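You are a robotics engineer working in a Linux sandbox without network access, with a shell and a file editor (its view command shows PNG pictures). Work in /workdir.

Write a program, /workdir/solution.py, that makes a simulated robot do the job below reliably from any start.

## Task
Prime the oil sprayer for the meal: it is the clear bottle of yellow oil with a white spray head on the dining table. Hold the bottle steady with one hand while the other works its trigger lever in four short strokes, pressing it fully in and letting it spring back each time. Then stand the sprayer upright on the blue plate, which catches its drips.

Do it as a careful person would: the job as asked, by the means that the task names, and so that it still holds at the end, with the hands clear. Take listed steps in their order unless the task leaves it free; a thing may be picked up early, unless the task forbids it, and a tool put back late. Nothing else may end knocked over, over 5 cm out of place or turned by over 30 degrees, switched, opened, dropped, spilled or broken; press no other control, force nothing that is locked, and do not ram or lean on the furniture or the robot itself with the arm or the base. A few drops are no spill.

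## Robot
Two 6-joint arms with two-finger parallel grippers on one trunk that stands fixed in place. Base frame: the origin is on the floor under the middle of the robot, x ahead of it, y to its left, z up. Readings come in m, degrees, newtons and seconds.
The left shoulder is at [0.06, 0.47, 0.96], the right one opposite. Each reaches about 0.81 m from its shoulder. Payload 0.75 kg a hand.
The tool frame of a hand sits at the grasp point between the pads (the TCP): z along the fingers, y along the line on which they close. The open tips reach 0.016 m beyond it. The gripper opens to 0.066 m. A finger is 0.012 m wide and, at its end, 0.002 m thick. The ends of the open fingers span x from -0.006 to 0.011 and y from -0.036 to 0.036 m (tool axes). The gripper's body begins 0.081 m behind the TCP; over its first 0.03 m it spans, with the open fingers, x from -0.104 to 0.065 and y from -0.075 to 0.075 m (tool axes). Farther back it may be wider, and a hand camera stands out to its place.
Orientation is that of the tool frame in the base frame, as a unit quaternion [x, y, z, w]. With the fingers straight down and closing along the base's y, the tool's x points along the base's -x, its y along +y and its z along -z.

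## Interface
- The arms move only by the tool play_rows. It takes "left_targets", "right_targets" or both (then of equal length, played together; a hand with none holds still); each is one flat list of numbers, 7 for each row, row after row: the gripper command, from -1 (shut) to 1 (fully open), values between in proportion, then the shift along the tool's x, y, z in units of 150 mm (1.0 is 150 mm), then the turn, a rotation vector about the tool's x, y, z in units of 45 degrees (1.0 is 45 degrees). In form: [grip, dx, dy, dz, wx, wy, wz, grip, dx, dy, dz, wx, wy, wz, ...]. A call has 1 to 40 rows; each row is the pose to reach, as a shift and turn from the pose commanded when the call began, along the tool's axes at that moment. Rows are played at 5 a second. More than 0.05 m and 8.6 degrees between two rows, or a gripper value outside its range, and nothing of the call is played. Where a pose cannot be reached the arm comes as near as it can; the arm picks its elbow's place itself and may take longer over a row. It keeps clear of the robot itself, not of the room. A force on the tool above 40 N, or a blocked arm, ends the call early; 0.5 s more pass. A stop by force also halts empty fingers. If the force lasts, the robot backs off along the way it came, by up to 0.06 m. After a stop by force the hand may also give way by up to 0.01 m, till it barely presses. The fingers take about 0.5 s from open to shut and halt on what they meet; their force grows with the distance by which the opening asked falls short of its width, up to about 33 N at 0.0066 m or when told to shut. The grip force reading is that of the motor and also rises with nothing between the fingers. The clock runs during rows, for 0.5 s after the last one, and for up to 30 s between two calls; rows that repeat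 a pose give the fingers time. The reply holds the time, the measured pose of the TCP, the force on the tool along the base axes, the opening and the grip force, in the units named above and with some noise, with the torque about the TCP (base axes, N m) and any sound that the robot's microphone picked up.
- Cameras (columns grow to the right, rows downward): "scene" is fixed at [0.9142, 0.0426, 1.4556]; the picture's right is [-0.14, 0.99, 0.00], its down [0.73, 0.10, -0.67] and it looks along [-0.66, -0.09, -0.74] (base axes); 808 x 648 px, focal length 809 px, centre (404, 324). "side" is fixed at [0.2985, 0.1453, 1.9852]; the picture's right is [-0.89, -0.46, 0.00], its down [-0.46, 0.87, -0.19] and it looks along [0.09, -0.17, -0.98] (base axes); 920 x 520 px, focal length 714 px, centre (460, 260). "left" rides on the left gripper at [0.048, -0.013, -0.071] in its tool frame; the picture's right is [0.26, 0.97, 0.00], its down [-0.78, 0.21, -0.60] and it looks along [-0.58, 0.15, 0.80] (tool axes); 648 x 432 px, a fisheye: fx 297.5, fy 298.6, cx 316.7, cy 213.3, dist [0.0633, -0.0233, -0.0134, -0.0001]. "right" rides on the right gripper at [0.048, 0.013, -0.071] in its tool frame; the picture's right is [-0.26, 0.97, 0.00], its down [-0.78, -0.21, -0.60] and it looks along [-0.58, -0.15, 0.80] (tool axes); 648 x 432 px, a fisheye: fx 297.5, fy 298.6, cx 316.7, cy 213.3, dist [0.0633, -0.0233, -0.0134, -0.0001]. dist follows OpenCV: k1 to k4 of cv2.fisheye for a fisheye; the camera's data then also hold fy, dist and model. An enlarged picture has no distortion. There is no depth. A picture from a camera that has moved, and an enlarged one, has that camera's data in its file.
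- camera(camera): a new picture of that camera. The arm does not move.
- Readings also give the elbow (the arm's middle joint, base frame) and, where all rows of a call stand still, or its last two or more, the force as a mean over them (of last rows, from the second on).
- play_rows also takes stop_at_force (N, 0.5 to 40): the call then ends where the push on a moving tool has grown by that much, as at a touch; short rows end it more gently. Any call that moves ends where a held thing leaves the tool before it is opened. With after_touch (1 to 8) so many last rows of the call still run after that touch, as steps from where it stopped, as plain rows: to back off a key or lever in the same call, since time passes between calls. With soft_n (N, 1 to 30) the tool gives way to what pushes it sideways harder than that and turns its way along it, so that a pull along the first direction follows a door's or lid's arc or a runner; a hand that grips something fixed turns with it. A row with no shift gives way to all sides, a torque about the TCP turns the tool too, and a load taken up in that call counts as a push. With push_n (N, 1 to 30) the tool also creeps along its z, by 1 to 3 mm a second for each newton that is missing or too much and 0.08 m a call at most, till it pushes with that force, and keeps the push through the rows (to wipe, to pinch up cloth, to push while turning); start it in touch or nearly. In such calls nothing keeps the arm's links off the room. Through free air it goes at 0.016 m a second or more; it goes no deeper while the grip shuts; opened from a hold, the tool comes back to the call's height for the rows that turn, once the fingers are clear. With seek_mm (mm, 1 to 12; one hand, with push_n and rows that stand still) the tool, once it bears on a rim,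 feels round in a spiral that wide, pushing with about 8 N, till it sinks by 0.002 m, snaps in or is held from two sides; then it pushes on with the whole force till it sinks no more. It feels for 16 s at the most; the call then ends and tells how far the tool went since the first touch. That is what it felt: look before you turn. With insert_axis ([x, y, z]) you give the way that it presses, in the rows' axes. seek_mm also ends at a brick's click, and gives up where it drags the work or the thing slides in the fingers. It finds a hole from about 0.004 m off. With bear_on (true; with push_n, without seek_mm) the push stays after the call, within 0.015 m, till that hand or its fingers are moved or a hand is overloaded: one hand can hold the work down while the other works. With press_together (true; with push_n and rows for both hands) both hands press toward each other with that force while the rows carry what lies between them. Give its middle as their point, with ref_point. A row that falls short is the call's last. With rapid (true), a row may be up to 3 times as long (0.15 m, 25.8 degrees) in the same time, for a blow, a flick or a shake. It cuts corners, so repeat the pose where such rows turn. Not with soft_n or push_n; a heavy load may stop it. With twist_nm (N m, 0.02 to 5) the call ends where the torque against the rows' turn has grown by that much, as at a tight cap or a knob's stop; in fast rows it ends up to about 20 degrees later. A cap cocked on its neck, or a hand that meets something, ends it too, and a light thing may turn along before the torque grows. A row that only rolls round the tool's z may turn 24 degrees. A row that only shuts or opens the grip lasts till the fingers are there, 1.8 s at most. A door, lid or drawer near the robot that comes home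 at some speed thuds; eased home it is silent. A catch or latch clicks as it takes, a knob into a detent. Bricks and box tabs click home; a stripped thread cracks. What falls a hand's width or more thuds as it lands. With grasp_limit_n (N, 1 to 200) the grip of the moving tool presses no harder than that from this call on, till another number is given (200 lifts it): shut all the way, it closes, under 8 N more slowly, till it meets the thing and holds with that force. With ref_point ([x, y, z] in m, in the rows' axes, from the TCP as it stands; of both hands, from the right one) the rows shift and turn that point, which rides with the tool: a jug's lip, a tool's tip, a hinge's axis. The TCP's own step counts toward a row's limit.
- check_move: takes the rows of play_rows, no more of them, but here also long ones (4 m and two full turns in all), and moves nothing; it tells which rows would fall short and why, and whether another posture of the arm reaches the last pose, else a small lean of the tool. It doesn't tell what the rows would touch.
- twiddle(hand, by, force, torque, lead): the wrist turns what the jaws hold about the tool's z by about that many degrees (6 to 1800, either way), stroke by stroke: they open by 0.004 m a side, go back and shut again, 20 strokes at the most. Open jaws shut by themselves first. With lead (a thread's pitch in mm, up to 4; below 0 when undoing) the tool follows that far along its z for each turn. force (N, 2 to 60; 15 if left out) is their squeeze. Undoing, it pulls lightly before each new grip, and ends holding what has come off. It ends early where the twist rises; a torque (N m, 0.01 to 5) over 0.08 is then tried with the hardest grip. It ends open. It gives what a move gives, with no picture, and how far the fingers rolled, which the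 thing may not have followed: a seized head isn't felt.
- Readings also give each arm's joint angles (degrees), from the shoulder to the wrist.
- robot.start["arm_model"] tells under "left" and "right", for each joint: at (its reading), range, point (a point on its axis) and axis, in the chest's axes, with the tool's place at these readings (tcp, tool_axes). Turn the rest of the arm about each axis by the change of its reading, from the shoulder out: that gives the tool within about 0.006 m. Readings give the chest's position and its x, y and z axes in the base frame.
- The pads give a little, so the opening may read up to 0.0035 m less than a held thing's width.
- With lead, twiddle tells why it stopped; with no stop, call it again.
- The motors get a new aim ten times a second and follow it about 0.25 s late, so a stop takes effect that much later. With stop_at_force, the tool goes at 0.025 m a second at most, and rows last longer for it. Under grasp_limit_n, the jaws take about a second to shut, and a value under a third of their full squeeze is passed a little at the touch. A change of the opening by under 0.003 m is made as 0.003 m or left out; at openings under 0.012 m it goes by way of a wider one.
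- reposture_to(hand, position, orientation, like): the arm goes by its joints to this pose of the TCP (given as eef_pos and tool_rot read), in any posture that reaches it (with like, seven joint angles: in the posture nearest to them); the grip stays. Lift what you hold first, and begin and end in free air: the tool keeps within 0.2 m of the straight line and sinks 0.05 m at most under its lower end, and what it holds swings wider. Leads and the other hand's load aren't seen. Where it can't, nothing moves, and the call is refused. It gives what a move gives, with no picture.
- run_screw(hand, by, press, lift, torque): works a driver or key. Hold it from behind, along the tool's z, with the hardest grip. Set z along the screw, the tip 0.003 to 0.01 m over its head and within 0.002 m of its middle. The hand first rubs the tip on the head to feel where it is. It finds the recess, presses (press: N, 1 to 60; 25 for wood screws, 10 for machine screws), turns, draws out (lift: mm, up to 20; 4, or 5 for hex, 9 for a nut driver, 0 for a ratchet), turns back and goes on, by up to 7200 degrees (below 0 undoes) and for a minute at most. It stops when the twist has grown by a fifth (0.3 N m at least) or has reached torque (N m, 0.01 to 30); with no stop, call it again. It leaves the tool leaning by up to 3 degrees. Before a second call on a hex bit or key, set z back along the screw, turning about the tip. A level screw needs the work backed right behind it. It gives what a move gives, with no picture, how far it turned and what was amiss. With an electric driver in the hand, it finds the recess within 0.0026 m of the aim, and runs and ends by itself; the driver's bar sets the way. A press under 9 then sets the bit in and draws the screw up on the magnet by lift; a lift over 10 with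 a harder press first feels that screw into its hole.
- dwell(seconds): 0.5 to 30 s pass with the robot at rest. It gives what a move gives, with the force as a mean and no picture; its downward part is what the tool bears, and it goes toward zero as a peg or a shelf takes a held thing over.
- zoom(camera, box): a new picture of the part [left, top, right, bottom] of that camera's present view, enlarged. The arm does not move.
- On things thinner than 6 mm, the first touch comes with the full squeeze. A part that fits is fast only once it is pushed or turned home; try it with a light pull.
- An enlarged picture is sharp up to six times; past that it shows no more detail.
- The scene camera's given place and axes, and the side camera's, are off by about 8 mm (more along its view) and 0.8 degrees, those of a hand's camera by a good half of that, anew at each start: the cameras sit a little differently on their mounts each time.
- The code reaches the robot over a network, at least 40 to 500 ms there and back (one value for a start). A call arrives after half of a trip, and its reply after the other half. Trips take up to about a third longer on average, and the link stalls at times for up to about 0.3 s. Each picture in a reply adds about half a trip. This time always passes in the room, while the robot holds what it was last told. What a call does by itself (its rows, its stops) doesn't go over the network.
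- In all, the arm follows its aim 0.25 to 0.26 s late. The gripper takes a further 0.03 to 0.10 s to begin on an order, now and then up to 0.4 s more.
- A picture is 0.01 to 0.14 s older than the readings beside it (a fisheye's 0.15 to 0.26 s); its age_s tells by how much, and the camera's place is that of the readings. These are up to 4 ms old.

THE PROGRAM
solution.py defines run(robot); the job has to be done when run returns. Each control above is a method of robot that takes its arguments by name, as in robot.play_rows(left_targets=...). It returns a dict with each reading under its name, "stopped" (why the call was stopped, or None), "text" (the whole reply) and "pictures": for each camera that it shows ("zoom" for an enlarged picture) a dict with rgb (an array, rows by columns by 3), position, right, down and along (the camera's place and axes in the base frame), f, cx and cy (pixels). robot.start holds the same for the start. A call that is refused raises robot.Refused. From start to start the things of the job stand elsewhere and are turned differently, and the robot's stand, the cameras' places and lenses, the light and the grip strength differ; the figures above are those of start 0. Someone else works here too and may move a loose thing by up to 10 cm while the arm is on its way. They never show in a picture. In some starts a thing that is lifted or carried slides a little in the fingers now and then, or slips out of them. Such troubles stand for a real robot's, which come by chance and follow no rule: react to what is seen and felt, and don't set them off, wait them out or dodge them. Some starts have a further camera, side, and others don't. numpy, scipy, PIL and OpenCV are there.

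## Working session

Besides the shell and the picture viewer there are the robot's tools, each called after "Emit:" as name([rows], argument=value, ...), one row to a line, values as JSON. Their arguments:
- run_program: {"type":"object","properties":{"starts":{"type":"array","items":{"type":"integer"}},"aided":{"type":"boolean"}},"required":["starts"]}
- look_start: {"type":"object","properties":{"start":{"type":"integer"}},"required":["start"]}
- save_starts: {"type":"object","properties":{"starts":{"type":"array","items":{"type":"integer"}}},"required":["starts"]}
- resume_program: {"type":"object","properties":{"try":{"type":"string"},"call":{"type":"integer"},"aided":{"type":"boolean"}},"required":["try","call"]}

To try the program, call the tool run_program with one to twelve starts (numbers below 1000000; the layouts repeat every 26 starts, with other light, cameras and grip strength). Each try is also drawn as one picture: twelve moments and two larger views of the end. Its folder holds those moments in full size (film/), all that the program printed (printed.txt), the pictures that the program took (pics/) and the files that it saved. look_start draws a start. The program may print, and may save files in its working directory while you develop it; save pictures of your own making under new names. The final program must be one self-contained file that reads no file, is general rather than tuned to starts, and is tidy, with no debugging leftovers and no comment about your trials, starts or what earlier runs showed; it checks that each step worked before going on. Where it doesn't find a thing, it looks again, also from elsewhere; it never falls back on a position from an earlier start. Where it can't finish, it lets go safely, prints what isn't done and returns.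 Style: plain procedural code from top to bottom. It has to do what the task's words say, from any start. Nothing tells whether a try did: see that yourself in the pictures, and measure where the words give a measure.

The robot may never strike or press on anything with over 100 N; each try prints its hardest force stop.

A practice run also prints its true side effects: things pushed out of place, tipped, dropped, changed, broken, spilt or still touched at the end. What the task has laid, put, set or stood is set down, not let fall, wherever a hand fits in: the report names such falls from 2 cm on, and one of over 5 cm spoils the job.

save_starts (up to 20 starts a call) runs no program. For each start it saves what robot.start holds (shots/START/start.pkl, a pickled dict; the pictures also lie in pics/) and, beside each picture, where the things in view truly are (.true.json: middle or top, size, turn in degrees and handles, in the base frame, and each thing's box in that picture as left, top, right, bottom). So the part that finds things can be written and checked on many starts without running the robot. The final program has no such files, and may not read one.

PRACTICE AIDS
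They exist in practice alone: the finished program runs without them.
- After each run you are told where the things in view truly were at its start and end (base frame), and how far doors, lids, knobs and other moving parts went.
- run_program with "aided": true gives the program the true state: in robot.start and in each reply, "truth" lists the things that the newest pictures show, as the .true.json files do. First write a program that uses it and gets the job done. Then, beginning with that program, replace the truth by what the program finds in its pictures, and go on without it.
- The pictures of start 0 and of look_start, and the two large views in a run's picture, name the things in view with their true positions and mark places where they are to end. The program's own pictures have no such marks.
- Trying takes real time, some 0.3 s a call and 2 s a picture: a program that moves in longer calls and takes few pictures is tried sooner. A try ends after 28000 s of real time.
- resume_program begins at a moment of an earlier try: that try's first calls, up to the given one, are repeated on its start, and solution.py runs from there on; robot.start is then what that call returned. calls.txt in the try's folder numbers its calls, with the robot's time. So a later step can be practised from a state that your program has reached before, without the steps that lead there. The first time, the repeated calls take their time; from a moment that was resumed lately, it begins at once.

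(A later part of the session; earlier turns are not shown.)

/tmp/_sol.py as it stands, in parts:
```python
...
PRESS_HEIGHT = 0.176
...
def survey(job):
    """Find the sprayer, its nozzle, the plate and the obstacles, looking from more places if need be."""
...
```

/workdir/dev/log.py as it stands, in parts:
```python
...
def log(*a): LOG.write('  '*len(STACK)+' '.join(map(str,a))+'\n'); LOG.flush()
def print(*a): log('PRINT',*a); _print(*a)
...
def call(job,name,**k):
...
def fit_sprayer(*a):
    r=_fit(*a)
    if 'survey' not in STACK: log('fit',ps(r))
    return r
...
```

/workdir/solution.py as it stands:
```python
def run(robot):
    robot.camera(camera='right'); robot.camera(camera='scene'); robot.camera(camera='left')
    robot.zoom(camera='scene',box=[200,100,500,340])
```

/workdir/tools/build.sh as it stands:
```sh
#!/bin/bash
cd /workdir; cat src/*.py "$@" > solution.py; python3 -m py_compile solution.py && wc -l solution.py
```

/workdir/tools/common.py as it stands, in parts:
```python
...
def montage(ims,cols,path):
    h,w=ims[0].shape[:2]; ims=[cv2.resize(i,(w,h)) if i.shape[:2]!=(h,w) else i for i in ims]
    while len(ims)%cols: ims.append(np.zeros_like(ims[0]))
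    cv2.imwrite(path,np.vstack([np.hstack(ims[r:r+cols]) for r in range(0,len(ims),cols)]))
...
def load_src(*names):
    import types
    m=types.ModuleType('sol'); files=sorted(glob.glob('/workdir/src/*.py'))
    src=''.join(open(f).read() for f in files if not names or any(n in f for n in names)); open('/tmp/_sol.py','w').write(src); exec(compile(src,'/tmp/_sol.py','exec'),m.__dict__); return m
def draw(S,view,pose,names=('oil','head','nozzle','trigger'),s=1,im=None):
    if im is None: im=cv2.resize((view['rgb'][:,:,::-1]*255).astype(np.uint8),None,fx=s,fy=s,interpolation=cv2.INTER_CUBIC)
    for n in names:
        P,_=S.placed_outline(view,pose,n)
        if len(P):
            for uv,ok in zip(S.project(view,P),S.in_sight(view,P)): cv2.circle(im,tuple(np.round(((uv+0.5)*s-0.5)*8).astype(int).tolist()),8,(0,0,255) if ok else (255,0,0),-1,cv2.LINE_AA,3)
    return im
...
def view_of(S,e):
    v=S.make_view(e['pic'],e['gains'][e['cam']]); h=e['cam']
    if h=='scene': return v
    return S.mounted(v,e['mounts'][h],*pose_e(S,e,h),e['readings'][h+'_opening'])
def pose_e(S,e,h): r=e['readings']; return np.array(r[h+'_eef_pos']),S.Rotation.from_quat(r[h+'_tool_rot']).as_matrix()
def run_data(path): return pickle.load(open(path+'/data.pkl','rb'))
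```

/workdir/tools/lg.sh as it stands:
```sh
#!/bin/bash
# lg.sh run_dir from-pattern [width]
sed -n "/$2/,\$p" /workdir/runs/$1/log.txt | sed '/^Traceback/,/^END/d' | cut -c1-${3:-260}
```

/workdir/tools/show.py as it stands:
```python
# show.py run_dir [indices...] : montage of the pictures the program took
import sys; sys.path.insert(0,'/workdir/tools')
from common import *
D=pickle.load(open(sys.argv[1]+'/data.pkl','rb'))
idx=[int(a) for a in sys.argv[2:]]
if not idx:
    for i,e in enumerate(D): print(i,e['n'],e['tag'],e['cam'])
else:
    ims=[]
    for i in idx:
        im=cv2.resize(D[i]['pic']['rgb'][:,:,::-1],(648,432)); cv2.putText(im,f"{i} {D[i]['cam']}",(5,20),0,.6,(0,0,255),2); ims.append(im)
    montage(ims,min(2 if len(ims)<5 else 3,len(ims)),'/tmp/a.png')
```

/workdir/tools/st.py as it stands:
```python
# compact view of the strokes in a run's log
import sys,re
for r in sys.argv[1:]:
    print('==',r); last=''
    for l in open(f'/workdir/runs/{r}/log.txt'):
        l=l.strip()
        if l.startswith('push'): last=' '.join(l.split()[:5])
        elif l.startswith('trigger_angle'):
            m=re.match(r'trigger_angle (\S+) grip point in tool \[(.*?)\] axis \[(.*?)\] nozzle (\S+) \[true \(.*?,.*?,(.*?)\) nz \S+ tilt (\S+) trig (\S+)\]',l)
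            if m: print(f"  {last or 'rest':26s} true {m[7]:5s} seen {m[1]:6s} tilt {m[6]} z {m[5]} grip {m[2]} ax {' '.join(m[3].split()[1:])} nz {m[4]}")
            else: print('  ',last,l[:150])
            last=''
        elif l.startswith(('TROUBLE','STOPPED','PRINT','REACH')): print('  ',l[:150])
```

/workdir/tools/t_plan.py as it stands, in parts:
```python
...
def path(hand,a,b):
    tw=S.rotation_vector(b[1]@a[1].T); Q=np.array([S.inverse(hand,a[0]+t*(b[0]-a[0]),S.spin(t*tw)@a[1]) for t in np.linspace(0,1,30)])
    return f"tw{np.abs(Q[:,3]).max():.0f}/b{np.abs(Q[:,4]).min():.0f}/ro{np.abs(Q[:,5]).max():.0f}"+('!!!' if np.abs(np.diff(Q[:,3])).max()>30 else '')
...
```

View /tmp/a.png

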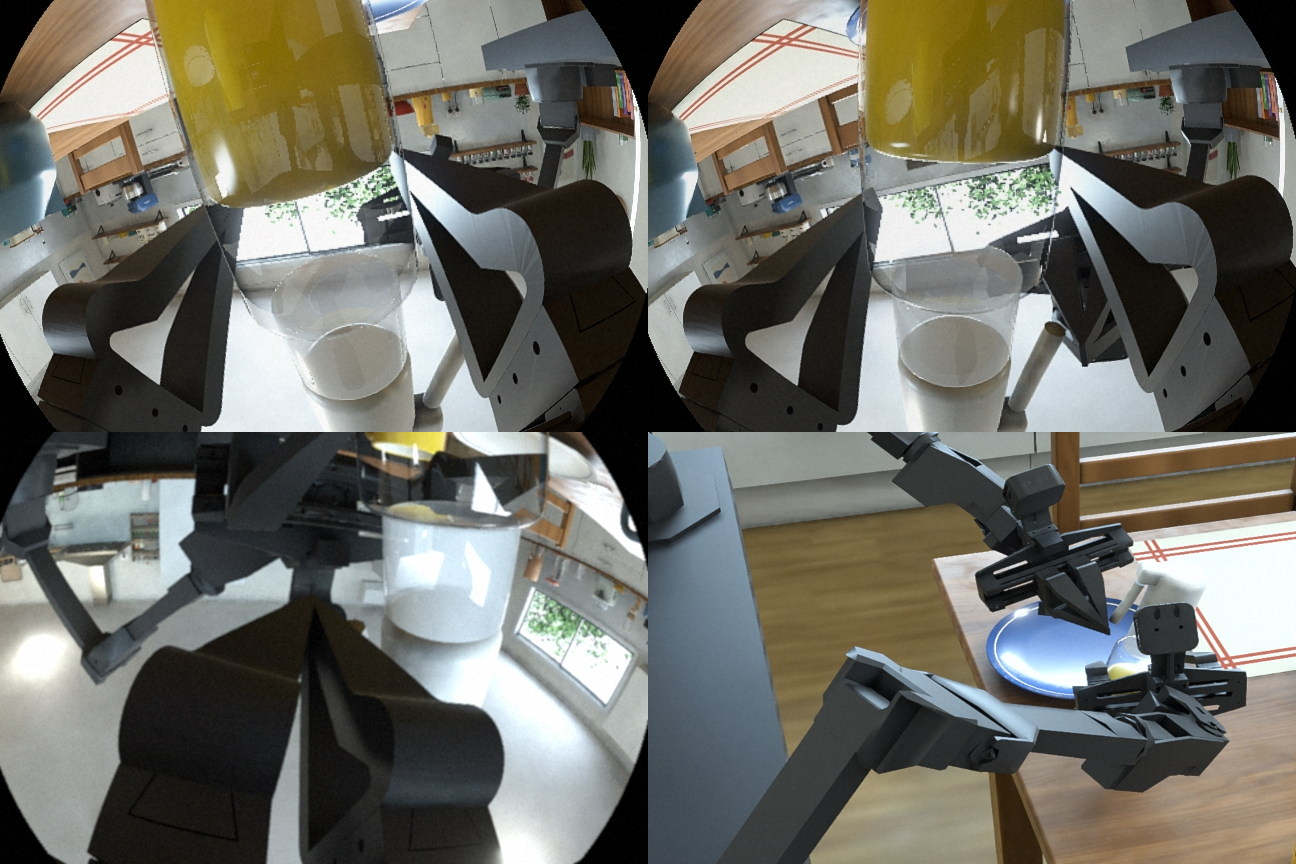

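```bash
cd /workdir; cat > dev/x7.py <<'E'


_stroke=stroke
def stroke(job,hand,side,push):
    if not job.strokes:
        call(job,'dwell',seconds=7.0)
    return _stroke(job,hand,side,push)
_check=check_hold
def check_hold(job):
    log('opening',job.readings[job.holder+'_opening'],job.readings[job.holder+'_gripper_force'])
    _check(job)
E
tools/build.sh dev/x7.py dev/log.py
```

```text
1125 solution.py
```

Emit:
run_program(starts=[25], aided=true)

```text
start 25: the program ran to its end; ended at 114 s after 54 calls; force stops 0; side effects: oil sprayer is still touched; oil sprayer trigger is still touched; picture: runs/024_start25/film.png
truly, at the start (base frame, m): oil sprayer middle [0.515, -0.05, 0.87], turned -32.0 degrees; oil sprayer trigger middle [0.483, -0.03, 0.943], turned to -0.0 degrees (shut 0.0, open 20.0); side plate middle [0.51, 0.12, 0.761], turned 90.0 degrees
truly, at the end (base frame, m): oil sprayer middle [0.499, -0.055, 0.901], turned -1.0 degrees; oil sprayer trigger middle [0.461, -0.051, 0.973], turned to -0.0 degrees (shut 0.0, open 20.0); side plate middle [0.51, 0.12, 0.761], turned 90.0 degrees; mug middle [0.624, -0.317, 0.798], turned -110.0 degrees; tea jug middle [0.829, -0.055, 0.807], turned -70.0 degrees; napkin middle [0.79, 0.19, 0.75], its own corners [[0.95, 0.03, 0.75], [0.95, 0.35, 0.75], [0.63, 0.35, 0.75], [0.63, 0.03, 0.75]], 100% lying open
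truly, parts that move: oil sprayer trigger turns from 0 (shut) to 20 (open) degrees: -0 at the start, -0 to 20 on the way, -0 at the end
EXC Trouble('the trigger does not go fully in')
```

```bash
cd /workdir; python tools/st.py 024_start25 | cut -c1-140; grep -E 'opening|push' runs/024_start25/log.txt | cut -c1-200
```

```text
== 024_start25
  rest                       true -0.0  seen 0.5    tilt 1 z 0.780 grip -1.   0.1 -0.3 ax -0.2 -15.3 nz 92.7
  push 8 Fest 7.7 6.2        true 14.1  seen 15.25  tilt 3 z 0.782 grip -1.2  0.1  0.1 ax -0.4 -12.9 nz 92.7
  push 10 Fest 9.9 7.4       true 17.3  seen 18.25  tilt 4 z 0.781 grip -1.2  0.1  0.1 ax -0.4 -12.7 nz 92.4
  push 12 Fest 11.1 9.1      true 20.0  seen 21.25  tilt 4 z 0.782 grip -1.2  0.1  0.2 ax -0.5 -12.2 nz 92.3
  rest                       true -0.0  seen 0.75   tilt 2 z 0.781 grip -1.   0.1 -0.2 ax -0.6 -14.4 nz 93.2
  push 12 Fest 7.2 5.1       true -0.0  seen 2.25   tilt 2 z 0.780 grip -1.   0.1 -0.2 ax -0.6 -14.6 nz 93.7
  push 19.2 Fest 16.0 13.4   true -0.0  seen 3.0    tilt 2 z 0.781 grip -1.1 -0.  -0.3 ax -0.9 -14.5 nz 94.2
  push 24 Fest 21.2 18.6     true -0.0  seen 2.75   tilt 2 z 0.781 grip -1.5 -0.2 -0.5 ax -1.6 -14.3 nz 94.5
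   TROUBLE the trigger does not go fully in
  opening 0.0571 27.2
  opening 0.0571 26.9
  opening 0.0571 26.7
  opening 0.0571 27.1
  push 8 Fest 7.7 6.2 l F[-5.6, -0.6, 0.0] dq [ 0.1 -0.  -0.  -7.   5.7  4.5] mv [26.  5. -0.] | r F[18.6, 6.4, -3.6] dq [ 0.3 -0.1  0.1  0.9 -0.1 -0.1] mv [-1.  3.  2.]
  opening 0.0571 26.8
  push 10 Fest 9.9 7.4 l F[-10.7, 2.0, 0.1] dq [ 0.  -0.   0.  -7.7  6.3  5. ] mv [28.  6. -1.] | r F[2.9, -1.7, -2.1] dq [ 0.4 -0.2  0.3  0.7  0.   0. ] mv [-3.  3.  1.]
  opening 0.0571 27.1
  push 12 Fest 11.1 9.1 l F[-10.3, 1.4, 0.0] dq [ 0.2  0.1 -0.  -8.2  6.3  5.6] mv [31.  7. -1.] | r F[19.2, 3.3, -4.4] dq [ 0.5 -0.1  0.1  0.8 -0.2 -0.2] mv [-3.  4.  3.]
  opening 0.0571 26.7
  opening 0.0571 27.4
  push 12 Fest 7.2 5.1 l F[-13.0, 7.0, 0.4] dq [ 0.9  0.  -0.2 -7.4  6.1  3.8] mv [36. 12. -0.] | r F[9.7, 0.3, -4.8] dq [ 1.1 -0.1  0.5  0.2  0.  -1.2] mv [-9.  8. -2.]
  opening 0.0571 26.8
  push 19.2 Fest 16.0 13.4 l F[-15.2, 2.4, 0.7] dq [ 0.6  0.  -0.4 -8.7  7.1  4.9] mv [38. 10.  0.] | r F[23.6, 2.3, -5.3] dq [ 1.  -0.1  0.5  0.5  0.2 -1. ] mv [-7.  7. -1.]
  opening 0.0571 26.7
  push 24 Fest 21.2 18.6 l F[-27.7, 8.5, 1.9] dq [ 0.5  0.  -0.5 -9.1  7.4  4.8] mv [39. 10.  1.] | r F[26.1, 1.1, -6.2] dq [ 0.9 -0.1  0.5  0.6  0.  -1. ] mv [-7.  6. -1.]
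  opening 0.0571 26.8
    push = stroke(job, hand, side, push)
    return _stroke(job,hand,side,push)
```

```bash
cd /workdir; python tools/show.py runs/024_start25 | tail -12; tools/lg.sh 024_start25 '>prime' 220 | grep -v opening | head -30; python tools/show.py runs/024_start25 11 14 15 16 
```

```text
8 20 grasp right
9 25 prime/approach_trigger left
10 27 prime/approach_trigger left
11 29 prime/approach_trigger left
12 31 prime right
13 37 prime right
14 39 prime right
15 41 prime right
16 43 prime right
17 49 prime right
18 51 prime right
19 53 prime right
>prime #22 1
  >approach_trigger #22 left 1
    travel l [0.462 0.067 1.166] F[-1 -2  5] o0.0659 err [0.7 0.3 0.2] q[31.4, 10.4, 0.0, 88.0, -95.8, -42.5, 65.4] t55.1
    travel l [0.433 0.086 0.932] F[ 2 -1  5] o0.0659 err [1.2 0.7 1.7] q[31.3, 22.8, 0.0, 104.3, -96.2, -42.8, 65.6] t56.6
    fit foot [ 0.5316 -0.0578  0.7791] lean [ 1.6 -1.8] nz 174.3 q {'oil': 0.82, 'head': 0.48}
    drive l [0.476 0.058 0.959] F[ 2 -1 -1] o0.0659 err [-0.4 -1.4 -1.4] [ 0.3  0.  -0.1] t62.4 [true (0.519,-0.067,0.780) nz 176 tilt 1 trig -0.0]
    drive l [0.465 0.019 0.952] F[-4  3 -2] o0.0659 err [-1.9 -1.6 -0.3] [-0.3  0.3 -0.4] t65.7 [true (0.519,-0.067,0.780) nz 176 tilt 1 trig -0.0]
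    set_grip l [0.466 0.019 0.953] F[-4  2 -1] o0.0 [true (0.519,-0.067,0.780) nz 176 tilt 1 trig -0.0]
  <approach_trigger foot [ 0.5259 -0.0568  0.7687] lean [ 0.8 -0.4] nz 174.0 q {'head': 0.53, 'nozzle': 0.39, 'trigger': 0.78}
  trigger_angle 0.5 grip point in tool [-1.   0.1 -0.3] axis [-55.2  -0.2 -15.3] nozzle 92.7 [true (0.519,-0.067,0.780) nz 176 tilt 1 trig -0.0]
  drive l [ 0.455 -0.057  0.943] F[-3  2 -1] o0.0 err [-1.2 -0.8 -2.7] [-0.   0.5 -0.1] t73.0 [true (0.519,-0.067,0.780) nz 176 tilt 1 trig -0.0]
  drive l [ 0.456 -0.056  0.942] F[ 1  1 -1] o0.0 err [ 0.1 -0.  -3.3] [0.4 0.1 0.3] t75.1 [true (0.519,-0.067,0.780) nz 176 tilt 1 trig -0.0]
  drive l [ 0.455 -0.056  0.944] F[ 1 -2  0] o0.0 err [-1.2 -0.6 -1.7] [ 0.2  0.  -0.3] t77.3 [true (0.519,-0.067,0.780) nz 176 tilt 1 trig -0.0]
  push 8 Fest 7.7 6.2 l F[-5.6, -0.6, 0.0] dq [ 0.1 -0.  -0.  -7.   5.7  4.5] mv [26.  5. -0.] | r F[18.6, 6.4, -3.6] dq [ 0.3 -0.1  0.1  0.9 -0.1 -0.1] mv [-1.  3.  2.]
  trigger_angle 15.25 grip point in tool [-1.2  0.1  0.1] axis [-55.8  -0.4 -12.9] nozzle 92.7 [true (0.518,-0.063,0.782) nz 176 tilt 3 trig 14.1]
  push 10 Fest 9.9 7.4 l F[-10.7, 2.0, 0.1] dq [ 0.  -0.   0.  -7.7  6.3  5. ] mv [28.  6. -1.] | r F[2.9, -1.7, -2.1] dq [ 0.4 -0.2  0.3  0.7  0.   0. ] mv [-3.  3.  1.]
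  trigger_angle 18.25 grip point in tool [-1.2  0.1  0.1] axis [-55.9  -0.4 -12.7] nozzle 92.4 [true (0.516,-0.062,0.781) nz 176 tilt 4 trig 17.3]
  push 12 Fest 11.1 9.1 l F[-10.3, 1.4, 0.0] dq [ 0.2  0.1 -0.  -8.2  6.3  5.6] mv [31.  7. -1.] | r F[19.2, 3.3, -4.4] dq [ 0.5 -0.1  0.1  0.8 -0.2 -0.2] mv [-3.  4.  3.]
  trigger_angle 21.25 grip point in tool [-1.2  0.1  0.2] axis [-56.   -0.5 -12.2] nozzle 92.3 [true (0.516,-0.062,0.782) nz 176 tilt 4 trig 20.0]
  trigger_angle 0.75 grip point in tool [-1.   0.1 -0.2] axis [-55.5  -0.6 -14.4] nozzle 93.2 [true (0.517,-0.065,0.781) nz 176 tilt 2 trig -0.0]
  drive l [ 0.452 -0.054  0.94 ] F[ 3 -3 -2] o0.0 err [-2.1 -0.6 -6.5] [ 0.3  0.2 -0.6] t97.5 [true (0.517,-0.065,0.782) nz 176 tilt 2 trig -0.0]
  drive l [ 0.453 -0.054  0.94 ] F[ 6 -2 -4] o0.0 err [-0.9 -0.1 -7.1] [ 0.3  0.4 -0.1] t99.8 [true (0.517,-0.065,0.782) nz 176 tilt 2 trig -0.0]
  drive l [ 0.455 -0.055  0.942] F[ 6 -5 -4] o0.0 err [ 0.6 -0.8 -4.9] [0.3 0.5 0.1] t101.9 [true (0.517,-0.065,0.782) nz 176 tilt 2 trig -0.0]
  drive l [ 0.453 -0.054  0.94 ] F[ 1 -1 -2] o0.0 err [-0.7  0.2 -6.6] [0.2 0.4 0. ] t104.1 [true (0.518,-0.066,0.782) nz 176 tilt 2 trig -0.0]
  push 12 Fest 7.2 5.1 l F[-13.0, 7.0, 0.4] dq [ 0.9  0.  -0.2 -7.4  6.1  3.8] mv [36. 12. -0.] | r F[9.7, 0.3, -4.8] dq [ 1.1 -0.1  0.5  0.2  0.  -1.2] mv [-9.  8. -2.]
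  trigger_angle 2.25 grip point in tool [-1.   0.1 -0.2] axis [-55.4  -0.6 -14.6] nozzle 93.7 [true (0.509,-0.058,0.780) nz 178 tilt 2 trig -0.0]
  push 19.2 Fest 16.0 13.4 l F[-15.2, 2.4, 0.7] dq [ 0.6  0.  -0.4 -8.7  7.1  4.9] mv [38. 10.  0.] | r F[23.6, 2.3, -5.3] dq [ 1.  -0.1  0.5  0.5  0.2 -1. ] mv [-7.  7. -1.]
  trigger_angle 3.0 grip point in tool [-1.1 -0.  -0.3] axis [-55.4  -0.9 -14.5] nozzle 94.2 [true (0.511,-0.059,0.781) nz 177 tilt 2 trig -0.0]
  push 24 Fest 21.2 18.6 l F[-27.7, 8.5, 1.9] dq [ 0.5  0.  -0.5 -9.1  7.4  4.8] mv [39. 10.  1.] | r F[26.1, 1.1, -6.2] dq [ 0.9 -0.1  0.5  0.6  0.  -1. ] mv [-7.  6. -1.]
  trigger_angle 2.75 grip point in tool [-1.5 -0.2 -0.5] axis [-55.4  -1.6 -14.3] nozzle 94.5 [true (0.511,-0.059,0.781) nz 177 tilt 2 trig -0.0]
```

View /tmp/a.png

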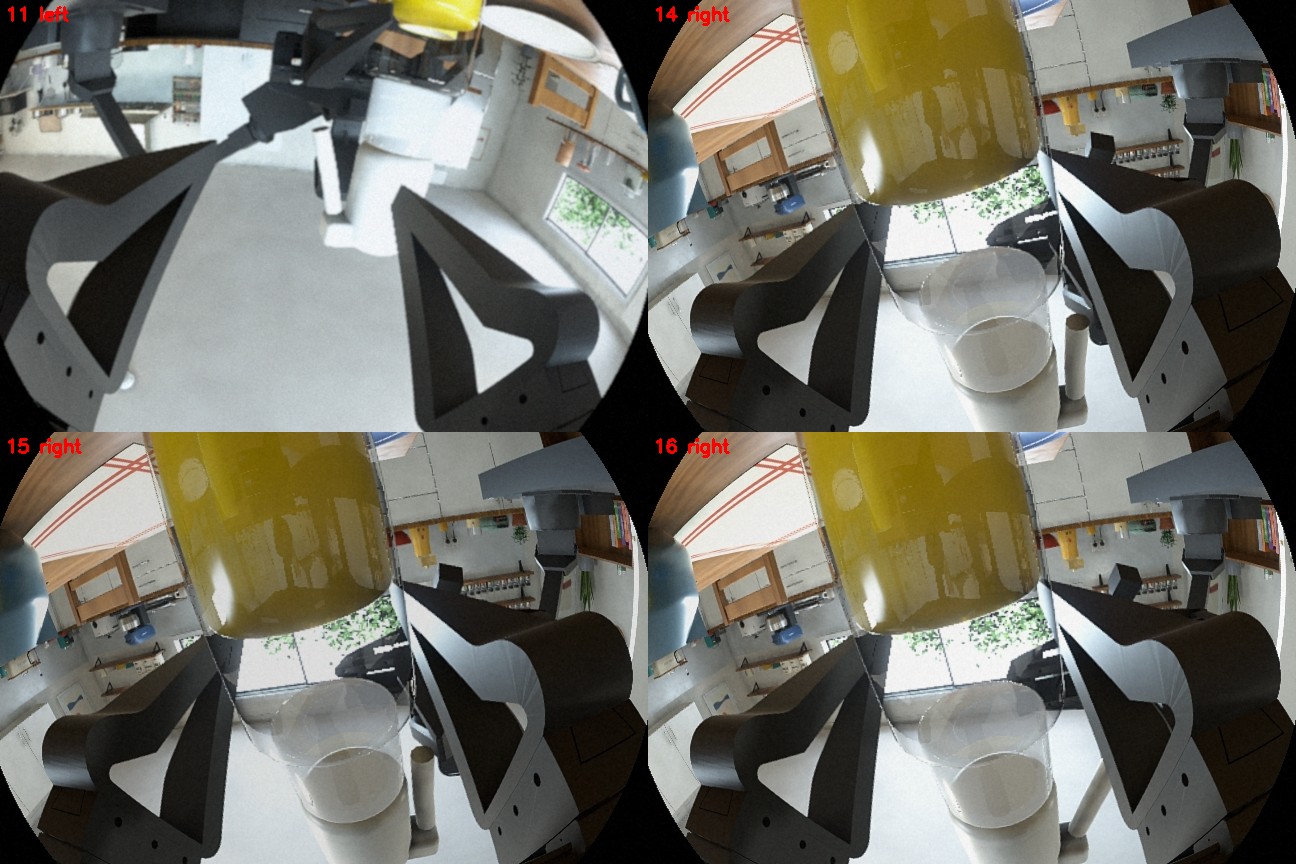

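```bash
cd /workdir
cat > /tmp/t1.py <<'E'
import sys,time; sys.path.insert(0,'/workdir/tools')
from common import *
S=load_src(); np.set_printoptions(suppress=True,linewidth=200)
ims=[]
for r in ('021_start10',):
    D=run_data('/workdir/runs/'+r)
    first=None
    for i,e in enumerate(D):
        if e['holder']==e['cam'] and e['held'] is not None:
            first=first or e['held']
            v=view_of(S,e); tcp,tool=pose_e(S,e,e['cam'])
            p0={'foot':tcp+tool@first['foot'],'axes':tool@first['axes'],'pressed':0.0}
            t=time.time(); p=S.fit_sprayer(v,p0,0.025); t=time.time()-t
            a=tool.T@p['axes']; g=(p['foot']-tcp)@tool+S.GRASP_HEIGHT*a[:,2]
            print(r,i,e['tag'],np.round(g*1e3,1),np.round(np.degrees(a[:,2]),1),{k:round(x,2) for k,x in p['quality'].items()},round(t,2),e['readings'][e['cam']+'_opening'],e['truth']['oil sprayer']['foot_top_z'],round(tcp[2],3))
            ims.append(draw(S,v,p,('oil','head')))
montage(ims[:6],3,'/tmp/a.png')
E
python /tmp/t1.py; tools/lg.sh 021_start10 '<grasp' 200 | head -14
```

```text
021_start10 7 grasp [-0.8  0.4  1.5] [-55.4  -0.1 -14.8] {'oil': 0.73, 'head': 0.41} 1.04 0.0585 [0.75, 0.99] 0.851
021_start10 11 prime [23.8 -0.8  7.3] [-56.8   0.8  -7.5] {'oil': 0.62, 'head': 0.37} 0.96 0.0585 [0.749, 1.0] 0.896
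021_start10 12 prime [23.8 -0.8  7.3] [-56.8   0.9  -7.3] {'oil': 0.59, 'head': 0.3} 1.18 0.0585 [0.75, 1.001] 0.897
021_start10 13 prime [23.8 -0.8  7.3] [-56.8   0.8  -7.3] {'oil': 0.53, 'head': 0.38} 1.18 0.0585 [0.752, 1.002] 0.898
021_start10 14 prime [23.8 -0.8  7.3] [-56.8   0.8  -7.3] {'oil': 0.54, 'head': 0.37} 1.22 0.0585 [0.751, 1.003] 0.898
021_start10 15 prime [23.8 -0.7  7.4] [-56.8   0.9  -7.2] {'oil': 0.51, 'head': 0.3} 1.16 0.0585 [0.752, 1.003] 0.898
021_start10 16 prime [24.8  1.5 11.4] [-56.5  -0.   -9.5] {'oil': 0.4, 'head': 0.53} 0.96 0.0585 [0.752, 1.003] 0.898
021_start10 17 prime [23.9 -1.   7.7] [-56.7   0.7  -8.5] {'oil': 0.59, 'head': 0.36} 0.92 0.0585 [0.751, 1.002] 0.898
021_start10 18 prime [23.9 -0.8  7.5] [-56.8   0.7  -7.6] {'oil': 0.49, 'head': 0.39} 0.92 0.0585 [0.754, 1.004] 0.9
021_start10 19 prime [23.7 -1.1  6.5] [-56.9   0.4  -7. ] {'oil': 0.6, 'head': 0.43} 0.93 0.0585 [0.753, 1.005] 0.901
021_start10 20 prime [23.9 -1.9  7.8] [-56.8   0.8  -7.7] {'oil': 0.47, 'head': 0.43} 0.93 0.0585 [0.754, 1.006] 0.901
<grasp grip point in tool [-0.8  0.5  1.6] axis [-55.4  -0.1 -14.8] nozzle 77.6 shift [ 0.009 -0.008 -0.011] [true (0.542,-0.193,0.750) nz 38 tilt 0 trig -0.0]
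>carry #16 [ 0.476 -0.016  0.75 ] 87.5 0.034
  drive r [ 0.54  -0.196  0.881] F[-1.7, -1.9, -6.4] o0.0585 err [-1.4 -0.4 -3.8] [ 0.2  0.4 -0. ] t32.1 [true (0.537,-0.190,0.756) nz 39 tilt 2 trig -0.0]
  drive r [ 0.542 -0.195  0.884] F[10.2, 10.0, -7.7] o0.0585 err [-0.   0.1 -0.9] [ 0.3  0.2 -0.1] t33.9 [true (0.538,-0.189,0.759) nz 39 tilt 2 trig -0.0]
  drive r [ 0.49  -0.029  0.894] F[-8.0, -6.3, 0.6] o0.0585 err [ 5.3 -3.   9. ] [-0.5 -1.9 -0.1] t42.5 [true (0.471,-0.022,0.747) nz 170 tilt 10 trig -0.0]
  drive r [ 0.488 -0.026  0.894] F[0.9, -0.2, -2.6] o0.0585 err [ 2.4 -0.1  9. ] [ 0.3 -1.1 -0.2] t44.3 [true (0.468,-0.019,0.747) nz 169 tilt 9 trig -0.0]
  drive r [ 0.485 -0.026  0.894] F[-10.8, -6.8, -1.4] o0.0585 err [-0.1  0.3  9.5] [ 0.5 -0.3  0.3] t46.1 [true (0.465,-0.019,0.748) nz 170 tilt 9 trig -0.0]
  drive r [ 0.485 -0.025  0.895] F[-10.4, -7.8, -1.3] o0.0585 err [-0.2  1.2  9.9] [ 0.5 -0.6  0.4] t47.9 [true (0.465,-0.018,0.749) nz 170 tilt 9 trig -0.0]
>prime #22 1
  >approach_trigger #22 left 1
    travel l [0.451 0.124 1.155] F[0.3, -1.4, 4.0] o0.066 err [1.2 0.2 0.3] q[23.6, 6.5, 0.0, 91.5, -103.7, -55.7, 61.7] t51.6
    travel l [0.413 0.14  0.941] F[1.1, -2.2, 3.8] o0.066 err [ 1.7 -0.3  1.4] q[23.7, 18.9, 0.0, 108.6, -104.2, -55.7, 62.1] t52.8
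    fit foot [ 0.4903 -0.0303  0.7447] lean [-2.4 12.7] nz 165.9 q {'oil': 0.67, 'head': 0.76}
    drive l [0.443 0.136 0.883] F[6.5, -3.8, -4.0] o0.066 err [-0.3  0.1 -3.1] [ 0.1  0.6 -0.1] t58.7 [true (0.466,-0.017,0.749) nz 170 tilt 9 trig -0.0]
```

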